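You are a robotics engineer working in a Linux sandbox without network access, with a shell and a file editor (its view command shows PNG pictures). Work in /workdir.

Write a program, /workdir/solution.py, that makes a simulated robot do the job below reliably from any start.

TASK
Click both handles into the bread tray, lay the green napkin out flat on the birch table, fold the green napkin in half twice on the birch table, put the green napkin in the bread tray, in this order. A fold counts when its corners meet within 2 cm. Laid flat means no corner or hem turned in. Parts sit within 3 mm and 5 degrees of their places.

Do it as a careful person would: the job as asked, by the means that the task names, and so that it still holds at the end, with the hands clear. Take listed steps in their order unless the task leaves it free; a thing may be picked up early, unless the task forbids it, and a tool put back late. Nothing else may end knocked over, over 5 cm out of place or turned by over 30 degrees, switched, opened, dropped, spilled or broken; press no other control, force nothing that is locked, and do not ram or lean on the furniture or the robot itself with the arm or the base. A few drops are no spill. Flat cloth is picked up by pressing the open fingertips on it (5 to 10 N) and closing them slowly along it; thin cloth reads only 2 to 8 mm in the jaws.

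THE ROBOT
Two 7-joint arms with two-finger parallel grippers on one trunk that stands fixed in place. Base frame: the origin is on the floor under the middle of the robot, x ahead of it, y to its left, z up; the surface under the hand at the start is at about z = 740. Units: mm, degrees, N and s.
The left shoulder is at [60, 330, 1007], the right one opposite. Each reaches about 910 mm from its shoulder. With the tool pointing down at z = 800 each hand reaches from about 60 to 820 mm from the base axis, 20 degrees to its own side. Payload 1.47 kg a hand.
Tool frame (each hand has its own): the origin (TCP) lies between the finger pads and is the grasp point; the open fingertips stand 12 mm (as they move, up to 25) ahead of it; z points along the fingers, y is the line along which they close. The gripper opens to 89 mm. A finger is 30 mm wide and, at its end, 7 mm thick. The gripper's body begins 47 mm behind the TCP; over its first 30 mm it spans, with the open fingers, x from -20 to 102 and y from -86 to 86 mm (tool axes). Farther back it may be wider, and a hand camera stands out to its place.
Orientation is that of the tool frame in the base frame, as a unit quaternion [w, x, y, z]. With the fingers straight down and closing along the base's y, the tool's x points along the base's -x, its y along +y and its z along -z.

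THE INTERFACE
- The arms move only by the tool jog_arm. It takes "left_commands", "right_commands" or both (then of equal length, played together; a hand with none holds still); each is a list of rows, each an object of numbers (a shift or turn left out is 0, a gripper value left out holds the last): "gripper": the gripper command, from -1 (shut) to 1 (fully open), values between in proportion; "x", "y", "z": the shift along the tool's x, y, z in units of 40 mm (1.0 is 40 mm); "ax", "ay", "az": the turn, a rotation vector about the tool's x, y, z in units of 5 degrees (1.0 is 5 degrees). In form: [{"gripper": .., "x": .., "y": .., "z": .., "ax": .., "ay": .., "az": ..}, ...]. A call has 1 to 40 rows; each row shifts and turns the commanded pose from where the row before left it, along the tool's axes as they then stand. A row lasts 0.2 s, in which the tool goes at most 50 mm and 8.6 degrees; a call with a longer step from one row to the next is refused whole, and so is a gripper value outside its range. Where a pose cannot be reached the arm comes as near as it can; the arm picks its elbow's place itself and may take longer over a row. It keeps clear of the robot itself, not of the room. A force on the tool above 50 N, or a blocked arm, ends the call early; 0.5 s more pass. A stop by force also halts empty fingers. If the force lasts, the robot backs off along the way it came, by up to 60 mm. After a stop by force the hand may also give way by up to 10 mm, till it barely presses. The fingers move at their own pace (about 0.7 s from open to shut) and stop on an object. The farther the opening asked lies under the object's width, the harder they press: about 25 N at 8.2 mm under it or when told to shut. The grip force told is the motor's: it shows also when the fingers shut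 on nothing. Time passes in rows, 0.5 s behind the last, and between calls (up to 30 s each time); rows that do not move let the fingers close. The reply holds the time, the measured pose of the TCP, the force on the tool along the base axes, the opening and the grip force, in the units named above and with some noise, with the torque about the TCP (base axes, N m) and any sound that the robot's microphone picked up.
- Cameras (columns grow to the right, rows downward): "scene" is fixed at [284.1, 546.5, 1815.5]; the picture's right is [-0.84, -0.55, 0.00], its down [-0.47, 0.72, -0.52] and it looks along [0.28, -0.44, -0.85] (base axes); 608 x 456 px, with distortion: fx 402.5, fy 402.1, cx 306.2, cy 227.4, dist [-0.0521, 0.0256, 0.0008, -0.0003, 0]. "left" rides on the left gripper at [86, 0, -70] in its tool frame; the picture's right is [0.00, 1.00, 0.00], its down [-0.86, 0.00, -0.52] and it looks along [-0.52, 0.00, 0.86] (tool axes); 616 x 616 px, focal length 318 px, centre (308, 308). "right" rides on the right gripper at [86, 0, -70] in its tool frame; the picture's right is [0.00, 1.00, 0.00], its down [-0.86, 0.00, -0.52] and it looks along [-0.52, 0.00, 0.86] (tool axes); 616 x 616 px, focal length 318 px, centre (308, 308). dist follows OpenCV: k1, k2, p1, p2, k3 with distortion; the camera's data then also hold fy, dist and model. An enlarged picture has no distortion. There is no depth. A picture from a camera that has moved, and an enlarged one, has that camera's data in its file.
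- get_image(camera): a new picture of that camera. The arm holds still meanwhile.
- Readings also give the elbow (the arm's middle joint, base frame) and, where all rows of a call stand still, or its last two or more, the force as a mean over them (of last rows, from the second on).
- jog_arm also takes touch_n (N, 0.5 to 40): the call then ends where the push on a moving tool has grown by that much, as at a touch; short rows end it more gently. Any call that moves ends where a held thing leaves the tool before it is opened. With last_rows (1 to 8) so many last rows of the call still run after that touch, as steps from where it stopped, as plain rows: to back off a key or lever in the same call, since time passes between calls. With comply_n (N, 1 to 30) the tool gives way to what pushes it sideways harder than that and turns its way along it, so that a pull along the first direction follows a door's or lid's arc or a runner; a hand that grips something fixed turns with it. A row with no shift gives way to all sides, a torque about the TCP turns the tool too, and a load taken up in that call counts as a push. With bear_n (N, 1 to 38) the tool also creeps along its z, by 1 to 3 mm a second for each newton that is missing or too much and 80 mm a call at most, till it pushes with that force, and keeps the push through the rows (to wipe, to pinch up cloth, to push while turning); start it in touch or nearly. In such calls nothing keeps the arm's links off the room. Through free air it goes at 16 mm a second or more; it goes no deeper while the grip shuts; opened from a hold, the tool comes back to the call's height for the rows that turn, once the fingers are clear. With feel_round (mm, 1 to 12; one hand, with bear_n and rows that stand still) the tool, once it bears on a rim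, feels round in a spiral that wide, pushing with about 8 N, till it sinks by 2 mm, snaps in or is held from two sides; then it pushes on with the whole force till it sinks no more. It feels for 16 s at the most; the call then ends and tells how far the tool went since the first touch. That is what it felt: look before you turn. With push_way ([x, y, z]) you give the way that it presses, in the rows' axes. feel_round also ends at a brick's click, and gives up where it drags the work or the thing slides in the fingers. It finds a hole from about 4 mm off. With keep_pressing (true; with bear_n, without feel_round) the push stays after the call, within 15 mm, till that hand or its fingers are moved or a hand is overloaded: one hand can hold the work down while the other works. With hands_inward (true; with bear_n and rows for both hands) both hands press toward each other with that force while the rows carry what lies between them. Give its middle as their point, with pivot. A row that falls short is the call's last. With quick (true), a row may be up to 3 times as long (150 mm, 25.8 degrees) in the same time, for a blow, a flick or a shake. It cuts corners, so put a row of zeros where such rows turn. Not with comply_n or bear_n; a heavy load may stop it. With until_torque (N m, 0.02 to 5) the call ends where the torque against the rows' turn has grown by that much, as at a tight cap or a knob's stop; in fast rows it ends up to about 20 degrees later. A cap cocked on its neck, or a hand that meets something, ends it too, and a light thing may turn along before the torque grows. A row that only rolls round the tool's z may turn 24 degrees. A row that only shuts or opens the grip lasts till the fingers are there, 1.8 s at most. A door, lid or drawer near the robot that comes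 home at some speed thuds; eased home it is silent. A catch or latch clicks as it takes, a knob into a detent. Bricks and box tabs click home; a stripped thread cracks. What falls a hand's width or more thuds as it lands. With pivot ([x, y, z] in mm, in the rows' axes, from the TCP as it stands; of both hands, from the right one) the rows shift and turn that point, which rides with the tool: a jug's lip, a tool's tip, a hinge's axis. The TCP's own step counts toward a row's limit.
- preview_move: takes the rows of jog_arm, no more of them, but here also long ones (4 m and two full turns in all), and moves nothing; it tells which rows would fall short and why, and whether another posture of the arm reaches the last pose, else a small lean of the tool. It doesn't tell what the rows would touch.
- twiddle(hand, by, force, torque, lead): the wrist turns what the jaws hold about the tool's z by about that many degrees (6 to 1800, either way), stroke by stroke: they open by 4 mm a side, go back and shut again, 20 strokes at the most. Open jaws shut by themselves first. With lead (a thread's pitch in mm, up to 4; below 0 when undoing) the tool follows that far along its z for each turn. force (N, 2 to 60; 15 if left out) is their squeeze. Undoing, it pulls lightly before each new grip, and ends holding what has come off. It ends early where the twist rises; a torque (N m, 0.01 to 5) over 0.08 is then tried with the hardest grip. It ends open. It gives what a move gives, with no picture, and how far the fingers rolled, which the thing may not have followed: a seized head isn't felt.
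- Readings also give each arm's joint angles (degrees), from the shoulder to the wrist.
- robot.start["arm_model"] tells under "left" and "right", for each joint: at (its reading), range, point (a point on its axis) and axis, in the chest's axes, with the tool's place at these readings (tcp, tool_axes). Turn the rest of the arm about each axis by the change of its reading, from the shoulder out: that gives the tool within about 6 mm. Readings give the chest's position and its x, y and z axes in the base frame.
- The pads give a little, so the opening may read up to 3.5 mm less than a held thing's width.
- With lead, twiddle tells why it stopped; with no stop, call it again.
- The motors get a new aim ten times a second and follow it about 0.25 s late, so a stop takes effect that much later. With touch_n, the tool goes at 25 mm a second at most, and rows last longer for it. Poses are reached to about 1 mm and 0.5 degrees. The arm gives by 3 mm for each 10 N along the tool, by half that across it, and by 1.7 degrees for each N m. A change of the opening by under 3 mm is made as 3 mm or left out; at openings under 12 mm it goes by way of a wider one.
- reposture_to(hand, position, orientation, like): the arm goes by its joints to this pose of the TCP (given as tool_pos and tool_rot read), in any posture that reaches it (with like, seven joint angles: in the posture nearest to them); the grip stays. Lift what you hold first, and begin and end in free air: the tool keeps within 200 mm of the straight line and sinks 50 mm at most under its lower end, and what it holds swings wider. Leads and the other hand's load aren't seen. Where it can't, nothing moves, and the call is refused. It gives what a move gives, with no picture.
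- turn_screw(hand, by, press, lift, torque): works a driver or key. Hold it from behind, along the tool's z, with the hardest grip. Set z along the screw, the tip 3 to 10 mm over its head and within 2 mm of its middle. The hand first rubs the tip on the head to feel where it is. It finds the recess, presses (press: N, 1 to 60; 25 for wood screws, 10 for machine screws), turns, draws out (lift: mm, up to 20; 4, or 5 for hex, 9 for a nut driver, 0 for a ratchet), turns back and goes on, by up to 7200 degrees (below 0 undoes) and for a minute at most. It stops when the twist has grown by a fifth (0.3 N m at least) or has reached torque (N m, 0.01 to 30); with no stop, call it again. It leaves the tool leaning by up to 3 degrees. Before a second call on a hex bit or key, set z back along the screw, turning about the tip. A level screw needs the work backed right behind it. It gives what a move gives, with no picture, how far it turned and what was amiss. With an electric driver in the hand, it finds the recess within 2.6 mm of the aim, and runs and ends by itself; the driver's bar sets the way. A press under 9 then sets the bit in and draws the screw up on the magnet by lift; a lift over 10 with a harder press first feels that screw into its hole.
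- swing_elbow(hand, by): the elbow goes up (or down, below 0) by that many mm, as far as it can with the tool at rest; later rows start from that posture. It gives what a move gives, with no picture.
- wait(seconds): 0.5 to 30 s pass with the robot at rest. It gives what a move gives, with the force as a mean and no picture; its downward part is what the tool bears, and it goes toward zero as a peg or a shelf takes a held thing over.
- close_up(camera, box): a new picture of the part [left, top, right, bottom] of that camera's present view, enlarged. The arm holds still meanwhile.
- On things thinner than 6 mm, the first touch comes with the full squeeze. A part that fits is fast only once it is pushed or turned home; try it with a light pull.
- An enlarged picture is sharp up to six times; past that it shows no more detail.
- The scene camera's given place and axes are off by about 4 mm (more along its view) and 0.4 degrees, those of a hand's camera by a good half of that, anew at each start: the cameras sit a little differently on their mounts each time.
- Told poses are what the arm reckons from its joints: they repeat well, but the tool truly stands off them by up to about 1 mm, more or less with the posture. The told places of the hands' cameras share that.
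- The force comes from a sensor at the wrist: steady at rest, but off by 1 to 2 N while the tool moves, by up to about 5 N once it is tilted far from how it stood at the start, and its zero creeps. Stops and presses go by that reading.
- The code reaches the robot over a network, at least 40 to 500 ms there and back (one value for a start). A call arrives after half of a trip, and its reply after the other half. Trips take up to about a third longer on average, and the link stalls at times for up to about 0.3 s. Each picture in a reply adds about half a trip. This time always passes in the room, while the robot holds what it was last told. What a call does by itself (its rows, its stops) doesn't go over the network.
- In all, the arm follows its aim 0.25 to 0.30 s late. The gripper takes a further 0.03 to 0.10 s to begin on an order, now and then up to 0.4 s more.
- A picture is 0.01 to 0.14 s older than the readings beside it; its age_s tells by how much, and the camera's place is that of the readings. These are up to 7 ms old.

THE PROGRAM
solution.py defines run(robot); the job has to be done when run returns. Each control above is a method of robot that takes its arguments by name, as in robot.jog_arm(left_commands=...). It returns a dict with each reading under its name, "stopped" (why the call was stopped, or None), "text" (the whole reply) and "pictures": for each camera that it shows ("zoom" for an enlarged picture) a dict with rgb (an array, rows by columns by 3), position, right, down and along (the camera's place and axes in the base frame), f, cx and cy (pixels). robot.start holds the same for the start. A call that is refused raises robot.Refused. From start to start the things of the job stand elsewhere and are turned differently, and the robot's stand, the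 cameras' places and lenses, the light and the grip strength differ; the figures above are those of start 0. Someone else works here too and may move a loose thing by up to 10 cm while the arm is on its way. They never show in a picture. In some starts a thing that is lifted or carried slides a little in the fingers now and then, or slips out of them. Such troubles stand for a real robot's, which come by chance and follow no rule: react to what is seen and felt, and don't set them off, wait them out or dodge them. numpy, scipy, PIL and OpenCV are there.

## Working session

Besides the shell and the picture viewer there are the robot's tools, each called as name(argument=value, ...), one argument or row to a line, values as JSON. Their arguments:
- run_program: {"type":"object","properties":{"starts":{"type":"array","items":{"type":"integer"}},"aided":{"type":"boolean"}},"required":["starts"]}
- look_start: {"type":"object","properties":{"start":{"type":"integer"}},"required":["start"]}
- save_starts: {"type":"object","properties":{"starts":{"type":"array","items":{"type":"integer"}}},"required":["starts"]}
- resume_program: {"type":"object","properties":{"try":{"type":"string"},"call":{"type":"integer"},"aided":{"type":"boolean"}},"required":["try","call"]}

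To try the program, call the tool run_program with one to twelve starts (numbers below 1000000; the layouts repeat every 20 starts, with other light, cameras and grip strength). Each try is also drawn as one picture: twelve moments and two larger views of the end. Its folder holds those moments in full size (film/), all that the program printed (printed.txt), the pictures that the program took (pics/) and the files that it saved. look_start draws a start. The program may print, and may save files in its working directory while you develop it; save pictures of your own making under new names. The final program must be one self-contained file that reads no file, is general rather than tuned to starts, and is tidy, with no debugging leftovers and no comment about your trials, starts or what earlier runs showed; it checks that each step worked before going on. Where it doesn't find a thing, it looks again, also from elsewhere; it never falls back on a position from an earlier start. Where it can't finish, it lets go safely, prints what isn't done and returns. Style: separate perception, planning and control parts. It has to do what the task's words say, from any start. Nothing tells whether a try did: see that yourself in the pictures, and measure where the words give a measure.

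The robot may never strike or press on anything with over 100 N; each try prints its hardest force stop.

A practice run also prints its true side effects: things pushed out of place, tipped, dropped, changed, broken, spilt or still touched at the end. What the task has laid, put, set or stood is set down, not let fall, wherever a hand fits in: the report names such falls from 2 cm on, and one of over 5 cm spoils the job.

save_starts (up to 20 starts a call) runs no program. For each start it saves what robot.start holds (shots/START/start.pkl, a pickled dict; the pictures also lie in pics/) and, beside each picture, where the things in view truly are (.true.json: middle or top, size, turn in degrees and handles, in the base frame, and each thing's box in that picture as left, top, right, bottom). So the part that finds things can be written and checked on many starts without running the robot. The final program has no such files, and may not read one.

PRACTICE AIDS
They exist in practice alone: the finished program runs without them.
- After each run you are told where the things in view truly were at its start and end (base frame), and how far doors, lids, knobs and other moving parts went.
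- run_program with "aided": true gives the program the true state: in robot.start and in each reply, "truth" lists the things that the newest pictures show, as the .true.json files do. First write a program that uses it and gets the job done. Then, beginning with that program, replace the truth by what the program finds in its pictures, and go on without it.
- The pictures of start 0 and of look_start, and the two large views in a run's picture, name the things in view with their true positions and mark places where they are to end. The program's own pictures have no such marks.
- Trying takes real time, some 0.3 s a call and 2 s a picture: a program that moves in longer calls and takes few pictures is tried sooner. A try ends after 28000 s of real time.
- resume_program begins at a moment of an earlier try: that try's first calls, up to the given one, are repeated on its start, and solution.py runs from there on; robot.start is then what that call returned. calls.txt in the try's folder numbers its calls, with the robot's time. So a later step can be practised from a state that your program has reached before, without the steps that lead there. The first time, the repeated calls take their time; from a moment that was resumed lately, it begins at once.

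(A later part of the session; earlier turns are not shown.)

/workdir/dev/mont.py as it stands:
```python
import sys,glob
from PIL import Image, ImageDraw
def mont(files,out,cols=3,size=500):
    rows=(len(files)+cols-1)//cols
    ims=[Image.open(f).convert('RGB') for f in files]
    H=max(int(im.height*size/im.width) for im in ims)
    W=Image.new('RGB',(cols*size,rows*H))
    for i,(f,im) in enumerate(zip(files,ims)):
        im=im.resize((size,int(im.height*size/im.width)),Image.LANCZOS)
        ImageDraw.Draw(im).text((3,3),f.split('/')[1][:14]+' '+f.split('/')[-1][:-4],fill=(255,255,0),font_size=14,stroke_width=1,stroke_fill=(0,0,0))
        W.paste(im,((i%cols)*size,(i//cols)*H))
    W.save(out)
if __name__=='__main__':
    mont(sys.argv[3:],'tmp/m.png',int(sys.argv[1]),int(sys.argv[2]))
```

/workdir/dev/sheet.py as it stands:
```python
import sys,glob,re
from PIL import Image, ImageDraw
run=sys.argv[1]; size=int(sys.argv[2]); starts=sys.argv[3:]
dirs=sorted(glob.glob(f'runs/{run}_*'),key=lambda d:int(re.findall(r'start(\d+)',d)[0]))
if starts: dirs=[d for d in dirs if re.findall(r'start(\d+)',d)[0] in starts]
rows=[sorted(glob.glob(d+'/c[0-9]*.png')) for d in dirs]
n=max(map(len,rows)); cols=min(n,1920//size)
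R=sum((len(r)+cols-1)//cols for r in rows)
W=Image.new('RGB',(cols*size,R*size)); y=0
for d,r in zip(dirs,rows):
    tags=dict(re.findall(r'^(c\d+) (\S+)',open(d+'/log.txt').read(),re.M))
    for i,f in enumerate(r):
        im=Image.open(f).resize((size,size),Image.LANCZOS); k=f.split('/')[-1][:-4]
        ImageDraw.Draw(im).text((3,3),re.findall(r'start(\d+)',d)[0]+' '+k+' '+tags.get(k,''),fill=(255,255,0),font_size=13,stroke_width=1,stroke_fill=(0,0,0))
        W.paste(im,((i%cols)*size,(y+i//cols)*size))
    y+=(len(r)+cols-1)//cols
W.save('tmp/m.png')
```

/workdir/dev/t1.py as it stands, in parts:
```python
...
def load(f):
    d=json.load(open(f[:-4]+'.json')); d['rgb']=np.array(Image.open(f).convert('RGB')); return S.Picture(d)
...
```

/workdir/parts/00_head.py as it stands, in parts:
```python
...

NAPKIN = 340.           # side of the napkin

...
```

run_program(
  starts=[0,1,2,3,4,5,6,7,8,9],
  aided=true,
)

```text
start 0: the program ran to its end; ended at 256 s after 101 calls; force stops 0; side effects: none; picture: runs/008_start0/film.png
truly, at the start (base frame, mm): bread tray middle [411.0, -391.0, 756.0], turned -92.0 degrees; brass handle middle [626.0, -457.0, 779.0], turned 175.0 degrees; brass handle middle [636.0, -337.0, 779.0], turned 175.0 degrees; green napkin middle [487.0, 274.0, 763.0], its own corners [[402.0, 223.0, 741.0], [449.0, 339.0, 741.0], [429.0, 309.0, 795.0], [592.0, 179.0, 741.0]], 22% lying open; bread tray top [411.0, -391.0, 748.0], turned -92.0 degrees; handle block middle [631.0, -397.0, 753.0], turned -95.0 degrees
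truly, at the end (base frame, mm): bread tray middle [411.0, -391.0, 756.0], turned -92.0 degrees; brass handle middle [626.0, -457.0, 779.0], turned 175.0 degrees; brass handle middle [636.0, -337.0, 779.0], turned 175.0 degrees; green napkin middle [443.0, 286.0, 749.0], its own corners [[658.0, 316.0, 756.0], [384.0, 295.0, 774.0], [350.0, 130.0, 747.0], [363.0, 311.0, 776.0]], 30% lying open; bread tray top [411.0, -391.0, 748.0], turned -92.0 degrees; handle block middle [631.0, -397.0, 753.0], turned -95.0 degrees
real 972 s;

start 1: the program ran to its end; ended at 260 s after 109 calls; force stops 0; side effects: none; picture: runs/008_start1/film.png
truly, at the start (base frame, mm): bread tray middle [364.0, -325.0, 756.0], turned -89.0 degrees; brass handle middle [565.0, -394.0, 779.0], turned 179.0 degrees; brass handle middle [568.0, -274.0, 779.0], turned 179.0 degrees; green napkin middle [505.0, 382.0, 761.0], its own corners [[407.0, 346.0, 741.0], [475.0, 445.0, 744.0], [465.0, 454.0, 743.0], [597.0, 286.0, 741.0]], 24% lying open; birch table top [596.0, -280.0, 740.0], turned -90.0 degrees; bread tray top [364.0, -325.0, 748.0], turned -89.0 degrees; handle block middle [566.0, -334.0, 753.0], turned -91.0 degrees
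truly, at the end (base frame, mm): bread tray middle [364.0, -325.0, 756.0], turned -89.0 degrees; brass handle middle [565.0, -394.0, 779.0], turned 179.0 degrees; brass handle middle [568.0, -274.0, 779.0], turned 179.0 degrees; green napkin middle [515.0, 87.0, 742.0], its own corners [[672.0, -89.0, 760.0], [325.0, -71.0, 742.0], [359.0, 279.0, 747.0], [684.0, 223.0, 741.0]], 95% lying open; bread tray top [364.0, -325.0, 748.0], turned -89.0 degrees; handle block middle [566.0, -334.0, 753.0], turned -91.0 degrees
real 987 s;

start 2: the program ran to its end; ended at 175 s after 74 calls; force stops 0; side effects: none; picture: runs/008_start2/film.png
truly, at the start (base frame, mm): bread tray middle [408.0, -388.0, 756.0], turned -95.0 degrees; brass handle middle [631.0, -459.0, 779.0], turned -175.0 degrees; brass handle middle [620.0, -339.0, 779.0], turned -175.0 degrees; green napkin middle [501.0, 321.0, 761.0], its own corners [[408.0, 286.0, 741.0], [465.0, 387.0, 741.0], [472.0, 339.0, 752.0], [552.0, 218.0, 741.0]], 21% lying open; birch table top [646.0, -330.0, 740.0], turned -90.0 degrees; bread tray top [408.0, -388.0, 748.0], turned -95.0 degrees
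truly, at the end (base frame, mm): bread tray middle [408.0, -388.0, 756.0], turned -95.0 degrees; brass handle middle [631.0, -459.0, 779.0], turned -175.0 degrees; brass handle middle [620.0, -339.0, 779.0], turned -175.0 degrees; green napkin middle [469.0, -87.0, 751.0], its own corners [[356.0, -101.0, 742.0], [653.0, -96.0, 755.0], [376.0, -79.0, 744.0], [502.0, -31.0, 741.0]], 34% lying open; birch table top [646.0, -330.0, 740.0], turned -90.0 degrees; bread tray top [408.0, -388.0, 748.0], turned -95.0 degrees; handle block middle [626.0, -399.0, 753.0], turned -85.0 degrees
real 672 s;

start 3: the program ran to its end; ended at 212 s after 102 calls; force stops 0; side effects: none; picture: runs/008_start3/film.png
truly, at the start (base frame, mm): bread tray middle [419.0, -475.0, 756.0], turned -86.0 degrees; brass handle middle [643.0, -544.0, 779.0], turned -173.0 degrees; brass handle middle [630.0, -425.0, 779.0], turned -173.0 degrees; green napkin middle [584.0, 226.0, 761.0], its own corners [[503.0, 154.0, 741.0], [540.0, 271.0, 742.0], [533.0, 302.0, 764.0], [720.0, 163.0, 741.0]], 23% lying open; birch table top [646.0, -430.0, 740.0], turned -90.0 degrees; bread tray top [419.0, -475.0, 748.0], turned -86.0 degrees
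truly, at the end (base frame, mm): bread tray middle [419.0, -475.0, 756.0], turned -86.0 degrees; brass handle middle [643.0, -544.0, 779.0], turned -173.0 degrees; brass handle middle [630.0, -425.0, 779.0], turned -173.0 degrees; green napkin middle [458.0, 247.0, 752.0], its own corners [[456.0, 215.0, 743.0], [503.0, 141.0, 750.0], [408.0, 100.0, 752.0], [473.0, 352.0, 762.0]], 30% lying open; bread tray top [419.0, -475.0, 748.0], turned -86.0 degrees; handle block middle [637.0, -485.0, 753.0], turned -83.0 degrees
real 735 s;

start 4: the program ran to its end; ended at 63 s after 27 calls; force stops 0; side effects: none; picture: runs/008_start4/film.png
truly, at the start (base frame, mm): bread tray middle [387.0, -450.0, 756.0], turned -91.0 degrees; brass handle middle [566.0, -495.0, 779.0], turned -180.0 degrees; brass handle middle [566.0, -375.0, 779.0], turned -180.0 degrees; green napkin middle [505.0, 253.0, 759.0], its own corners [[422.0, 191.0, 741.0], [448.0, 275.0, 740.0], [449.0, 277.0, 776.0], [655.0, 212.0, 741.0]], 26% lying open; birch table top [596.0, -380.0, 740.0], turned -90.0 degrees; bread tray top [387.0, -450.0, 748.0], turned -91.0 degrees; handle block middle [566.0, -435.0, 753.0], turned -90.0 degrees
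truly, at the end (base frame, mm): bread tray middle [387.0, -450.0, 756.0], turned -91.0 degrees; brass handle middle [566.0, -495.0, 779.0], turned -180.0 degrees; brass handle middle [566.0, -375.0, 779.0], turned -180.0 degrees; green napkin middle [535.0, 86.0, 741.0], its own corners [[662.0, -83.0, 753.0], [367.0, -82.0, 750.0], [365.0, 266.0, 745.0], [657.0, 223.0, 758.0]], 89% lying open; birch table top [596.0, -380.0, 740.0], turned -90.0 degrees; bread tray top [387.0, -450.0, 748.0], turned -91.0 degrees; handle block middle [566.0, -435.0, 753.0], turned -90.0 degrees
real 310 s;

start 5: the program ran to its end; ended at 179 s after 84 calls; force stops 0; side effects: none; picture: runs/008_start5/film.png
truly, at the start (base frame, mm): bread tray middle [371.0, -448.0, 756.0], turned -88.0 degrees; brass handle middle [566.0, -495.0, 779.0], turned -180.0 degrees; brass handle middle [566.0, -375.0, 779.0], turned -180.0 degrees; green napkin middle [489.0, 204.0, 760.0], its own corners [[395.0, 158.0, 741.0], [465.0, 267.0, 741.0], [457.0, 260.0, 755.0], [620.0, 93.0, 741.0]], 26% lying open; birch table top [596.0, -380.0, 740.0], turned -90.0 degrees; bread tray top [371.0, -448.0, 748.0], turned -88.0 degrees
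truly, at the end (base frame, mm): bread tray middle [371.0, -448.0, 756.0], turned -88.0 degrees; brass handle middle [566.0, -495.0, 779.0], turned -180.0 degrees; brass handle middle [566.0, -375.0, 779.0], turned -180.0 degrees; green napkin middle [546.0, 59.0, 743.0], its own corners [[413.0, -106.0, 741.0], [678.0, -50.0, 741.0], [657.0, 159.0, 747.0], [405.0, 178.0, 741.0]], 72% lying open; birch table top [596.0, -380.0, 740.0], turned -90.0 degrees; bread tray top [371.0, -448.0, 748.0], turned -88.0 degrees; handle block middle [566.0, -435.0, 753.0], turned -90.0 degrees
real 804 s;

start 6: the program ran to its end; ended at 183 s after 84 calls; force stops 0; side effects: none; picture: runs/008_start6/film.png
truly, at the start (base frame, mm): bread tray middle [365.0, -438.0, 756.0], turned -87.0 degrees; brass handle middle [558.0, -503.0, 779.0], turned -179.0 degrees; brass handle middle [555.0, -383.0, 779.0], turned -179.0 degrees; green napkin middle [496.0, 260.0, 759.0], its own corners [[384.0, 226.0, 741.0], [466.0, 333.0, 742.0], [448.0, 347.0, 757.0], [534.0, 135.0, 741.0]], 22% lying open; birch table top [596.0, -380.0, 740.0], turned -90.0 degrees; bread tray top [365.0, -438.0, 748.0], turned -87.0 degrees; handle block middle [557.0, -443.0, 753.0], turned -89.0 degrees
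truly, at the end (base frame, mm): bread tray middle [365.0, -438.0, 756.0], turned -87.0 degrees; brass handle middle [558.0, -503.0, 779.0], turned -179.0 degrees; brass handle middle [555.0, -383.0, 779.0], turned -179.0 degrees; green napkin middle [426.0, 269.0, 752.0], its own corners [[442.0, 330.0, 742.0], [490.0, 310.0, 755.0], [432.0, 135.0, 741.0], [313.0, 169.0, 741.0]], 32% lying open; birch table top [596.0, -380.0, 740.0], turned -90.0 degrees; bread tray top [365.0, -438.0, 748.0], turned -87.0 degrees; handle block middle [557.0, -443.0, 753.0], turned -89.0 degrees
real 839 s;

start 7: the program ran to its end; ended at 238 s after 104 calls; force stops 0; side effects: none; picture: runs/008_start7/film.png
truly, at the start (base frame, mm): bread tray middle [359.0, -350.0, 756.0], turned -84.0 degrees; brass handle middle [586.0, -410.0, 779.0], turned -167.0 degrees; brass handle middle [559.0, -293.0, 779.0], turned -167.0 degrees; green napkin middle [513.0, 373.0, 761.0], its own corners [[432.0, 320.0, 741.0], [472.0, 429.0, 742.0], [465.0, 409.0, 775.0], [659.0, 320.0, 744.0]], 22% lying open; birch table top [596.0, -280.0, 740.0], turned -90.0 degrees; bread tray top [359.0, -350.0, 748.0], turned -84.0 degrees; handle block middle [573.0, -351.0, 753.0], turned -77.0 degrees
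truly, at the end (base frame, mm): bread tray middle [359.0, -350.0, 756.0], turned -84.0 degrees; brass handle middle [586.0, -410.0, 779.0], turned -167.0 degrees; brass handle middle [559.0, -293.0, 779.0], turned -167.0 degrees; green napkin middle [530.0, 78.0, 742.0], its own corners [[657.0, 209.0, 768.0], [386.0, 233.0, 741.0], [356.0, -97.0, 741.0], [638.0, -93.0, 745.0]], 85% lying open; birch table top [596.0, -280.0, 740.0], turned -90.0 degrees; bread tray top [359.0, -350.0, 748.0], turned -84.0 degrees; handle block middle [573.0, -351.0, 753.0], turned -77.0 degrees
real 1012 s;

start 8: the program ran to its end; ended at 72 s after 30 calls; force stops 0; side effects: none; picture: runs/008_start8/film.png
truly, at the start (base frame, mm): bread tray middle [389.0, -426.0, 756.0], turned -91.0 degrees; brass handle middle [587.0, -496.0, 779.0], turned -176.0 degrees; brass handle middle [579.0, -376.0, 779.0], turned -176.0 degrees; green napkin middle [499.0, 232.0, 759.0], its own corners [[411.0, 167.0, 741.0], [447.0, 289.0, 741.0], [435.0, 319.0, 771.0], [658.0, 167.0, 741.0]], 30% lying open; birch table top [596.0, -380.0, 740.0], turned -90.0 degrees; bread tray top [389.0, -426.0, 748.0], turned -91.0 degrees; handle block middle [583.0, -436.0, 753.0], turned -86.0 degrees
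truly, at the end (base frame, mm): bread tray middle [389.0, -426.0, 756.0], turned -91.0 degrees; brass handle middle [587.0, -496.0, 779.0], turned -176.0 degrees; brass handle middle [579.0, -376.0, 779.0], turned -176.0 degrees; green napkin middle [521.0, 73.0, 742.0], its own corners [[655.0, -100.0, 746.0], [351.0, -101.0, 744.0], [354.0, 255.0, 741.0], [666.0, 226.0, 753.0]], 89% lying open; birch table top [596.0, -380.0, 740.0], turned -90.0 degrees; bread tray top [389.0, -426.0, 748.0], turned -91.0 degrees; handle block middle [583.0, -436.0, 753.0], turned -86.0 degrees
real 343 s;

start 9: the program ran to its end; ended at 179 s after 74 calls; force stops 0; side effects: none; picture: runs/008_start9/film.png
truly, at the start (base frame, mm): bread tray middle [356.0, -317.0, 756.0], turned -96.0 degrees; brass handle middle [582.0, -409.0, 779.0], turned -175.0 degrees; brass handle middle [571.0, -289.0, 779.0], turned -175.0 degrees; green napkin middle [470.0, 330.0, 760.0], its own corners [[381.0, 290.0, 741.0], [422.0, 406.0, 741.0], [448.0, 357.0, 774.0], [529.0, 254.0, 741.0]], 23% lying open; birch table top [596.0, -280.0, 740.0], turned -90.0 degrees; bread tray top [356.0, -317.0, 748.0], turned -96.0 degrees; handle block middle [576.0, -349.0, 753.0], turned -85.0 degrees
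truly, at the end (base frame, mm): bread tray middle [356.0, -317.0, 756.0], turned -96.0 degrees; brass handle middle [582.0, -409.0, 779.0], turned -175.0 degrees; brass handle middle [571.0, -289.0, 779.0], turned -175.0 degrees; green napkin middle [467.0, 293.0, 751.0], its own corners [[465.0, 235.0, 741.0], [669.0, 313.0, 741.0], [382.0, 369.0, 747.0], [444.0, 218.0, 744.0]], 32% lying open; birch table top [596.0, -280.0, 740.0], turned -90.0 degrees; bread tray top [356.0, -317.0, 748.0], turned -96.0 degrees; handle block middle [576.0, -349.0, 753.0], turned -85.0 degrees
real 772 s;
```

```bash
cd /workdir; python3 dev/sheet.py 008 190
```

```text
(no output)
```

View /workdir/tmp/m.png

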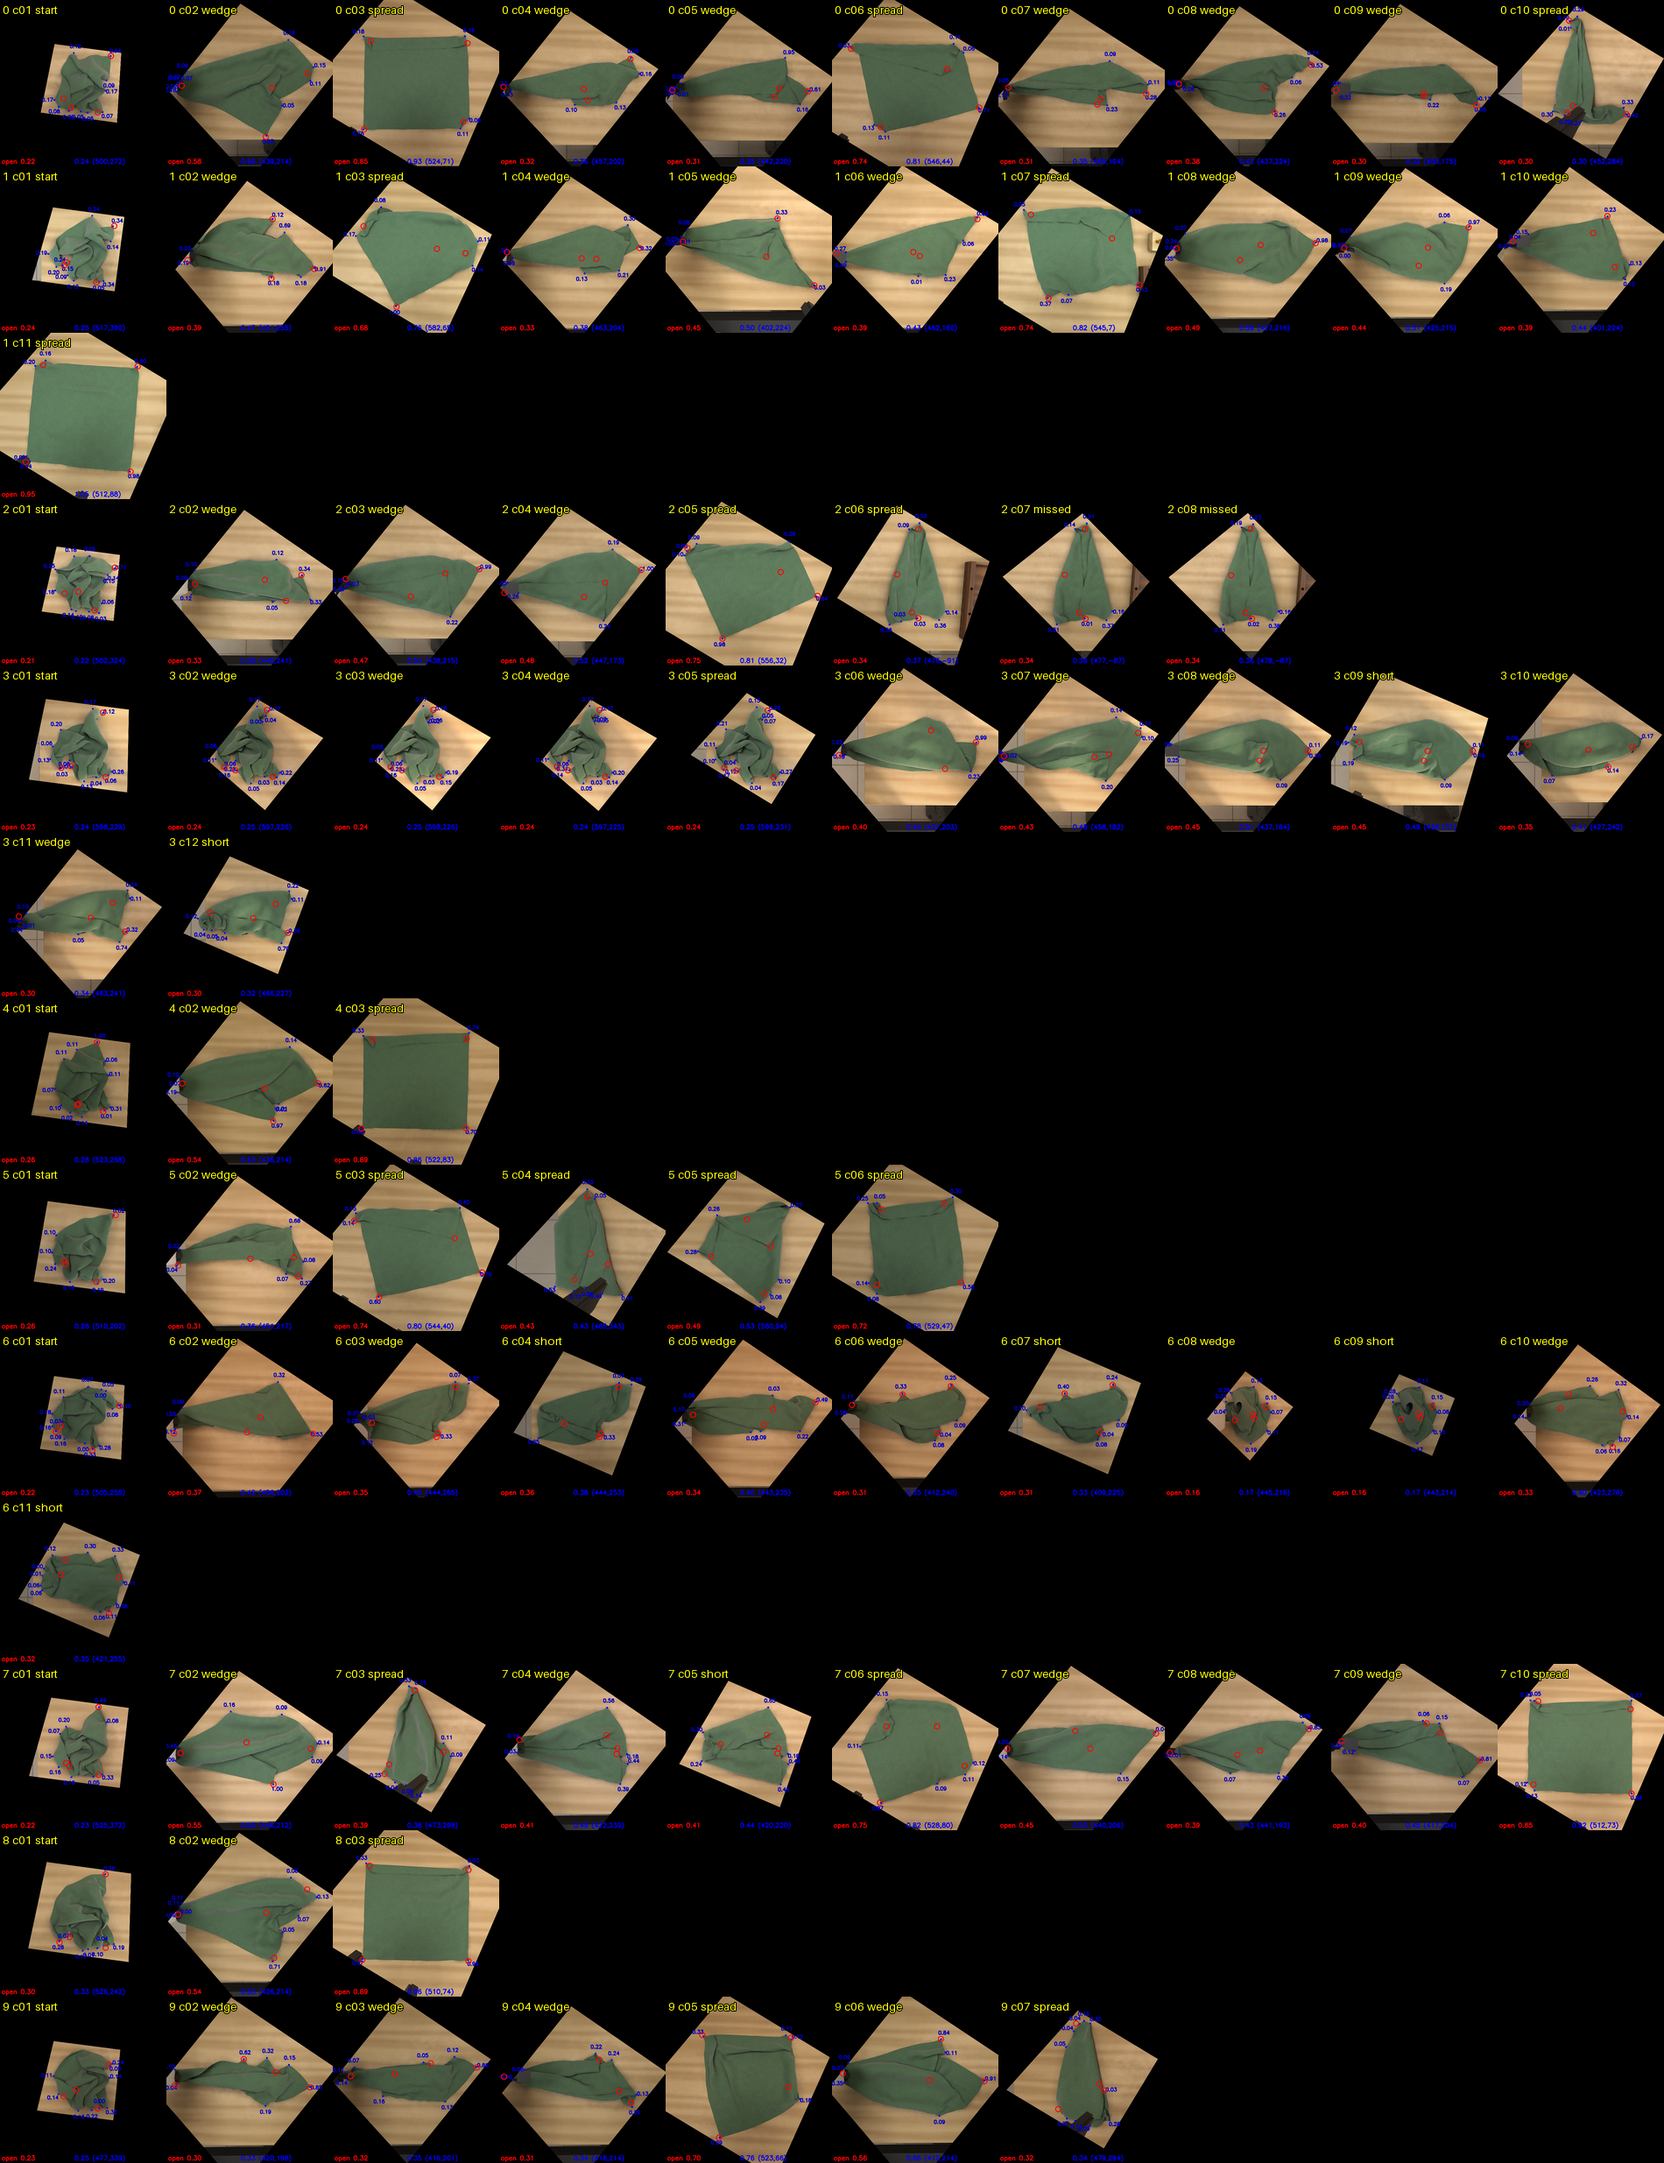

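```bash
cd /workdir; sed -i 's/^NAPKIN = 340\./NAPKIN = 350./' parts/00_head.py; sed -n 1,200p runs/008_start8/log.txt | cut -c1-230 | sed -n 3,34p; echo; grep -h -A9 "^second" runs/008_start7/log.txt | head -10 | cut -c1-260; python3 dev/mont.py 3 560 runs/008_start0/c03.png runs/008_start1/c11.png runs/008_start4/c03.png runs/008_start8/c03.png runs/008_start7/c10.png runs/008_start5/c06.png
```

```text
single [659.55860138 168.3742657 ] 0.36024224078195993
    #4 t=10.1 jog_arm  | l [645.7, 180.3, 789.6, 228.4, 0.0, 0.0] F[-0.2, 0.3, 0.1] g31.6/0
    #5 t=11.4 jog_arm  | l [646.2, 181.4, 771.2, 227.9, -0.1, -0.2] F[0.3, 0.6, 0.3] g31.6/0
    #6 t=12.9 jog_arm {'bear_n': 7, 'keep_pressing': True} | l [646.7, 181.2, 765.6, 227.9, 0.1, 0.0] F[-0.1, 0.4, 2.8] g32.0/1
    #7 t=15.4 jog_arm {'bear_n': 7} | l [647.7, 181.0, 765.3, 228.2, 0.1, 0.0] F[-0.9, 1.0, 6.9] g1.6/28
    #8 t=19.6 jog_arm  | l [428.0, -108.1, 1240.6, 179.9, 10.9, -13.0] F[1.1, -0.4, -0.3] g1.6/28
    #9 t=20.9 wait {'seconds': 0.5} | l [427.7, -108.3, 1240.8, 179.8, 11.0, -13.2] F[0.2, -0.2, 0.1] g1.6/28 | r [379.9, -330.1, 1019.9, 190.1, -0.1, 0.3] F[-0.2, 0.1, 0.1] g88.8/0
    #10 t=25.9 jog_arm  | l [427.3, 401.2, 850.3, 180.0, 0.1, -0.2] F[0.3, -0.4, 0.3] g1.6/28
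    #11 t=28.8 jog_arm  | r [390.0, 80.3, 1147.6, 231.1, 9.7, 11.2] F[-0.3, 0.1, 0.3] g88.8/0
c02 wedge area 0.63 true [[277, 132, 741], [507, 21, 741], [429, 158, 741], [424, 400, 826]] 0.54
far 415.51088266411284 [(49, 0.0), (62, 0.09), (310, 0.71), (305, 0.05), (351, 0.07), (416, 0.13), (347, 0.08), (53, 0.11), (54, 0.11)]
second [264.88956978 137.39893389] 0.7058617069029709
    #14 t=35.2 jog_arm  | r [282.1, 145.2, 791.0, 111.8, -0.3, 0.0] F[0.0, -0.5, -0.2] g31.6/0
    #15 t=36.7 jog_arm  | r [282.1, 143.7, 770.3, 111.9, 0.2, 0.0] F[0.2, 0.3, -0.2] g31.6/0
    #16 t=38.3 jog_arm {'bear_n': 7, 'keep_pressing': True} | r [283.9, 145.2, 765.5, 111.8, 0.5, 0.3] F[-0.2, -0.4, 2.6] g32.0/0
    #17 t=46.2 jog_arm {'bear_n': 7} | r [284.6, 146.3, 766.6, 112.2, 0.5, 0.5] F[0.0, -0.7, 7.3] g7.2/7
    #18 t=47.3 jog_arm  | r [284.6, 146.3, 766.6, 112.2, 0.5, 0.5] F[-0.1, -0.8, 7.3] g7.2/8
    #19 t=48.5 jog_arm  | r [284.6, 146.3, 766.6, 112.2, 0.5, 0.5] F[-0.1, -0.8, 7.3] g7.2/7
    #20 t=49.6 jog_arm  | r [284.6, 146.3, 766.6, 112.2, 0.5, 0.5] F[-0.1, -0.8, 7.3] g7.2/7
    #21 t=53.2 jog_arm  | l [401.9, 207.1, 1139.1, 209.3, -0.3, 0.4] F[0.4, 0.1, 0.3] g1.6/28 | r [399.4, -68.0, 1136.4, 141.1, -0.4, -0.6] F[-0.5, 0.2, -0.3] g2.0/28
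    #22 t=55.5 jog_arm {'touch_n': 2.5} | l [401.1, 232.3, 1139.7, 209.3, -0.3, 0.3] F[0.0, -1.5, -0.2] g1.6/28 | r [399.6, -94.4, 1137.2, 141.5, -0.3, -0.4] F[-0.6, 1.4, 0.1] g2.0/28 stopped in row 8 (left hand): the force on the
stretched to 326.7034435080231
    #23 t=57.8 jog_arm  | l [250.9, 228.6, 1129.1, 209.3, -0.1, 0.2] F[-0.1, -0.1, -0.3] g1.6/28 | r [250.1, -90.6, 1129.7, 141.4, -0.0, 0.3] F[-0.4, -0.1, 0.2] g2.0/28
    #24 t=59.2 wait {'seconds': 0.5} | l [250.9, 228.6, 1129.1, 209.3, -0.1, 0.2] F[0.1, -0.1, 0.0] g1.6/28 | r [250.6, -90.5, 1129.6, 141.4, -0.0, 0.3] F[-0.2, 0.0, 0.1] g2.0/28
    #25 t=63.5 jog_arm  | l [660.4, 229.5, 771.5, 209.5, 0.1, -0.3] F[0.0, 0.0, 0.0] g1.6/28 | r [661.4, -88.8, 772.0, 141.5, 0.2, -0.1] F[-0.8, 0.0, 3.3] g2.0/27
    #26 t=65.2 jog_arm  | l [660.3, 229.8, 771.2, 209.7, -0.0, -0.4] F[0.0, 0.0, 0.5] g39.6/0 | r [660.2, -89.6, 769.6, 141.6, 0.2, -0.1] F[-0.2, 0.0, 0.6] g40.0/0
    #27 t=67.0 jog_arm  | l [660.5, 229.8, 882.4, 209.7, 0.1, -0.3] F[-0.2, 0.0, 0.0] g39.6/0 | r [660.8, -89.2, 880.5, 141.6, 0.2, -0.1] F[-0.1, 0.2, 0.0] g40.0/0
    #28 t=70.6 jog_arm  | l [434.5, 105.0, 1147.6, 148.9, 12.9, -7.8] F[0.2, 0.1, 0.9] g39.6/0 | r [381.4, -328.9, 1020.8, 190.0, -0.4, 0.1] F[-0.2, -0.2, -0.1] g40.0/0
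c03 spread area 0.96 true [[655, -100, 746], [351, -101, 744], [354, 255, 741], [666, 226, 753]] 0.89

second [321.37223411 132.29795521] 0.9997278384018825
    #14 t=32.5 jog_arm  | r [336.8, 143.9, 790.5, 128.6, 0.2, 0.2] F[-0.2, -0.3, 0.5] g31.5/0
    #15 t=33.7 jog_arm  | r [335.7, 144.4, 771.1, 128.6, -0.3, -0.0] F[-0.1, 0.1, 0.3] g31.5/0
    #16 t=35.0 jog_arm {'bear_n': 7, 'keep_pressing': True} | r [337.4, 146.2, 767.2, 128.6, 0.1, 0.5] F[0.1, -0.4, 3.5] g31.9/0
    #17 t=37.3 jog_arm {'bear_n': 7} | r [337.5, 146.6, 767.5, 129.0, 0.3, 0.3] F[0.7, 0.7, 6.9] g0.0/21
    #18 t=40.6 jog_arm  | l [400.4, 196.7, 1139.5, 199.7, -0.1, 0.5] F[0.1, 0.1, 0.2] g2.1/28 | r [401.0, -57.1, 1135.6, 148.4, -0.4, -0.1] F[-0.1, 0.1, -0.5] g0.0/22
    #19 t=46.0 jog_arm {'touch_n': 2.5} | l [400.0, 308.8, 1139.0, 199.6, 0.1, -0.1] F[-0.1, 0.2, 0.7] g2.1/28 | r [399.9, -169.7, 1140.6, 148.8, -0.4, -0.2] F[-0.1, 0.2, -0.1] g0.0/21
stretched to 478.5000104493207
    #20 t=47.9 jog_arm  | l [249.9, 305.1, 1129.8, 199.5, 0.1, -0.1] F[-0.3, 0.6, 0.2] g2.1/28 | r [250.1, -165.0, 1129.0, 148.8, 0.3, -0.1] F[-0.2, 0.1, -0.1] g0.0/21
    #21 t=49.1 wait {'seconds': 0.5} | l [249.9, 305.0, 1130.1, 199.6, 0.1, -0.1] F[-0.2, 0.3, 0.1] g2.1/28 | r [250.6, -165.0, 1129.3, 148.7, 0.2, -0.1] F[-0.1, 0.1, -0.1] g0.0/21
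```

View /workdir/tmp/m.png

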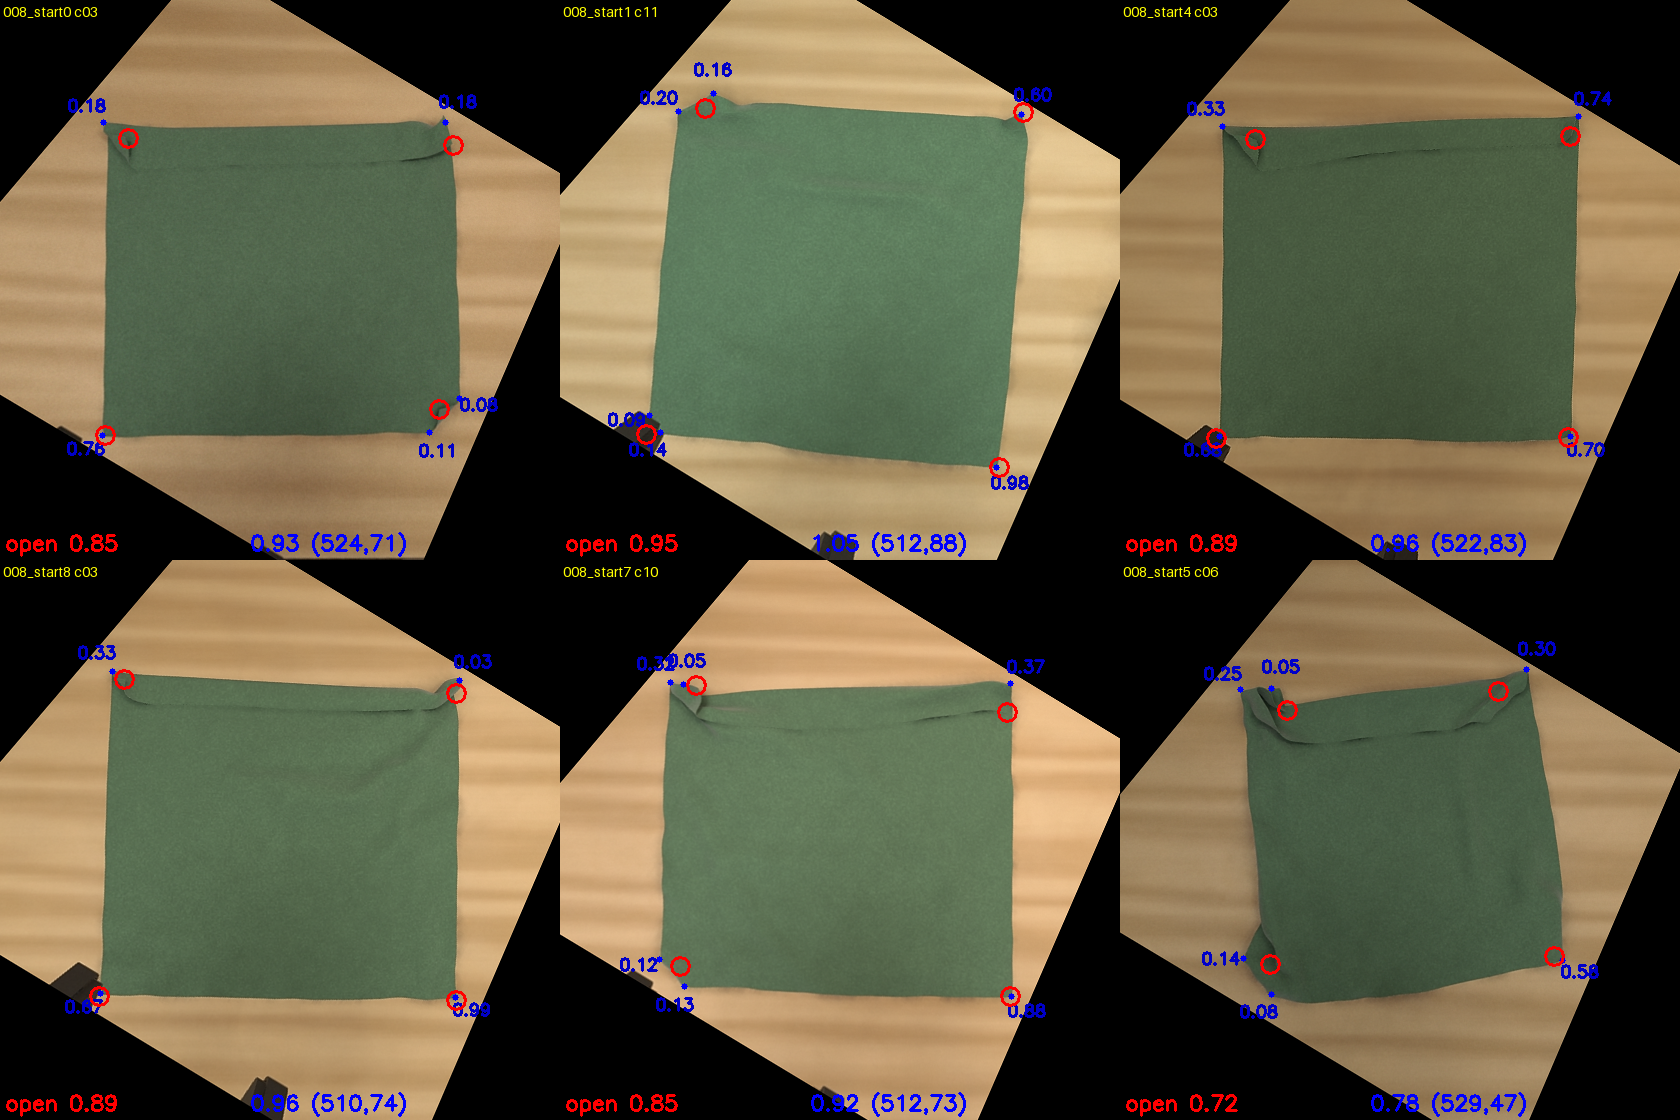

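```bash
cd /workdir; python3 - <<'EOF'
import re,glob
for f in sorted(glob.glob('runs/008_*/log.txt')):
    L=open(f).read().split('\n'); o=[]
    for i,l in enumerate(L):
        if "keep_pressing" in l:
            pre=[x for x in L[:i] if x.startswith(('single','second','pair'))][-1]
            A=re.findall(r'\| (\w) \[(.*?)\] F\[(.*?)\] g([\d.]+)/(\d+)',l); B=re.findall(r'\| (\w) \[(.*?)\] F\[(.*?)\] g([\d.]+)/(\d+)',L[i+1])
            j=i+2
            while 'jog_arm' not in L[j] or float(re.findall(r'\[(.*?)\]',L[j])[0].split(',')[2])<780: j+=1
            C={x[0]:x for x in re.findall(r'\| (\w) \[(.*?)\] F\[(.*?)\] g([\d.]+)/(\d+)',L[j])}
            dt=float(re.findall(r't=([\d.]+)',L[i+1])[0])-float(re.findall(r't=([\d.]+)',l)[0])
            for a,b in zip(A,B): o.append('%s%s c%.1f z%s F%s dt%.0f g%s/%s>%s%s'%(pre[:2],a[0],float(pre.split()[-1]),a[1].split(', ')[2][1:],a[2].split(', ')[2],dt,b[3],b[4],C[a[0]][3],'LEFT' if 'held thing' in L[j] else ''))
    print(f[9:15],' | '.join(o))
EOF
python3 - <<'EOF'
import sys; sys.path.insert(0,'/workdir'); 
import pickle,cv2,numpy as np
d=pickle.load(open('/workdir/runs/008_start4/c03.pkl','rb'))[0]['rgb'].astype(np.float32).mean(2)
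e=pickle.load(open('/workdir/runs/008_start1/c11.pkl','rb'))[0]['rgb'].astype(np.float32).mean(2)
f=lambda d:np.clip(128+25*(cv2.GaussianBlur(d,(0,0),2)-cv2.GaussianBlur(d,(0,0),12)),0,255)
cv2.imwrite('/workdir/tmp/m.png',np.hstack([f(d),f(e)]))
EOF
```

```text
start0 sil c0.9 z65.3 F2.2 dt3 g2.0/25>2.0 | ser c0.8 z65.9 F3.2 dt3 g1.6/25>1.6 | sil c0.8 z65.5 F2.8 dt8 g1.6/20>1.6 | ser c1.0 z67.2 F3.4 dt3 g2.0/20>2.0 | sil c0.7 z65.1 F2.7 dt3 g1.6/24>1.6 | ser c0.2 z67.6 F3.6 dt8 g6.2/3>0.0LEFT
start1 sil c0.3 z66.4 F4.0 dt7 g8.1/9>2.1 | ser c0.7 z65.7 F2.0 dt8 g4.8/3>2.1 | sil c1.0 z65.5 F3.3 dt2 g1.6/28>1.6 | ser c0.0 z66.5 F3.5 dt3 g2.1/28>2.1 | sil c0.4 z65.1 F3.0 dt3 g2.1/28>2.1 | ser c0.2 z66.0 F2.3 dt3 g1.6/28>1.6
start2 sil c0.7 z66.3 F3.1 dt3 g1.5/18>1.5 | ser c0.2 z65.7 F2.6 dt2 g1.9/18>1.9 | pal c0.8 z65.4 F2.8 dt3 g1.1/15>0.7 | par c0.8 z65.7 F3.1 dt3 g1.9/22>1.9 | sil c0.3 z15.7 F-0.2 dt2 g0.0/19>40.0 | sil c0.3 z05.4 F-0.0 dt3 g0.0/19>40.0
start3 sil c0.3 z67.9 F3.7 dt7 g5.9/4>0.0LEFT | ser c0.0 z031.9 F0.4 dt2 g0.0/23>0.0 | sil c0.2 z66.1 F3.2 dt7 g8.1/12>1.6 | sil c0.2 z66.3 F3.6 dt3 g9.9/27>9.9
start4 sil c1.0 z66.7 F4.1 dt3 g2.0/28>2.0 | ser c1.0 z66.0 F3.1 dt3 g1.7/28>1.7
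start5 sil c0.2 z66.7 F3.8 dt7 g2.1/8>2.1 | ser c0.7 z67.1 F3.7 dt7 g6.6/3>2.4 | pal c0.8 z66.0 F4.8 dt7 g2.1/9>2.1 | par c0.8 z66.1 F3.1 dt7 g0.0/12>0.0 | pal c0.4 z66.0 F4.3 dt7 g2.4/10>2.4 | par c0.4 z66.5 F3.6 dt7 g6.6/2>2.4 | pal c0.4 z66.1 F3.0 dt8 g2.8/10>2.4 | par c0.4 z65.8 F2.8 dt8 g8.0/2>2.1
start6 sil c0.3 z66.2 F3.5 dt3 g1.9/28>1.9 | sil c0.3 z66.4 F3.8 dt3 g1.9/28>1.9 | sil c0.4 z66.5 F4.4 dt3 g0.9/28>0.3 | sil c0.3 z69.5 F3.7 dt8 g4.7/5>1.6
start7 sil c0.5 z66.0 F3.4 dt2 g2.1/28>2.1 | ser c1.0 z67.2 F3.5 dt2 g0.0/21>0.0 | sil c0.3 z66.9 F3.1 dt7 g5.7/4>3.1 | pal c0.6 z66.0 F4.2 dt8 g4.4/7>3.1 | par c0.6 z67.8 F3.5 dt8 g1.3/28>0.8 | sil c0.9 z65.9 F3.3 dt2 g1.7/27>1.7 | ser c0.2 z68.1 F4.1 dt7 g6.7/8>1.7
start8 sil c0.4 z65.6 F2.8 dt2 g1.6/28>1.6 | ser c0.7 z65.5 F2.6 dt8 g7.2/7>2.0
start9 sil c0.3 z68.6 F2.6 dt7 g6.8/3>1.9 | ser c0.2 z67.2 F5.0 dt3 g2.4/19>2.4 | sil c1.0 z65.6 F3.8 dt8 g1.9/10>1.9 | ser c0.8 z66.0 F3.1 dt8 g0.0/15>0.0[ WARN:0@0.054] global loadsave.cpp:1063 imwrite_ Unsupported depth image for selected encoder is fallbacked to CV_8U.
```

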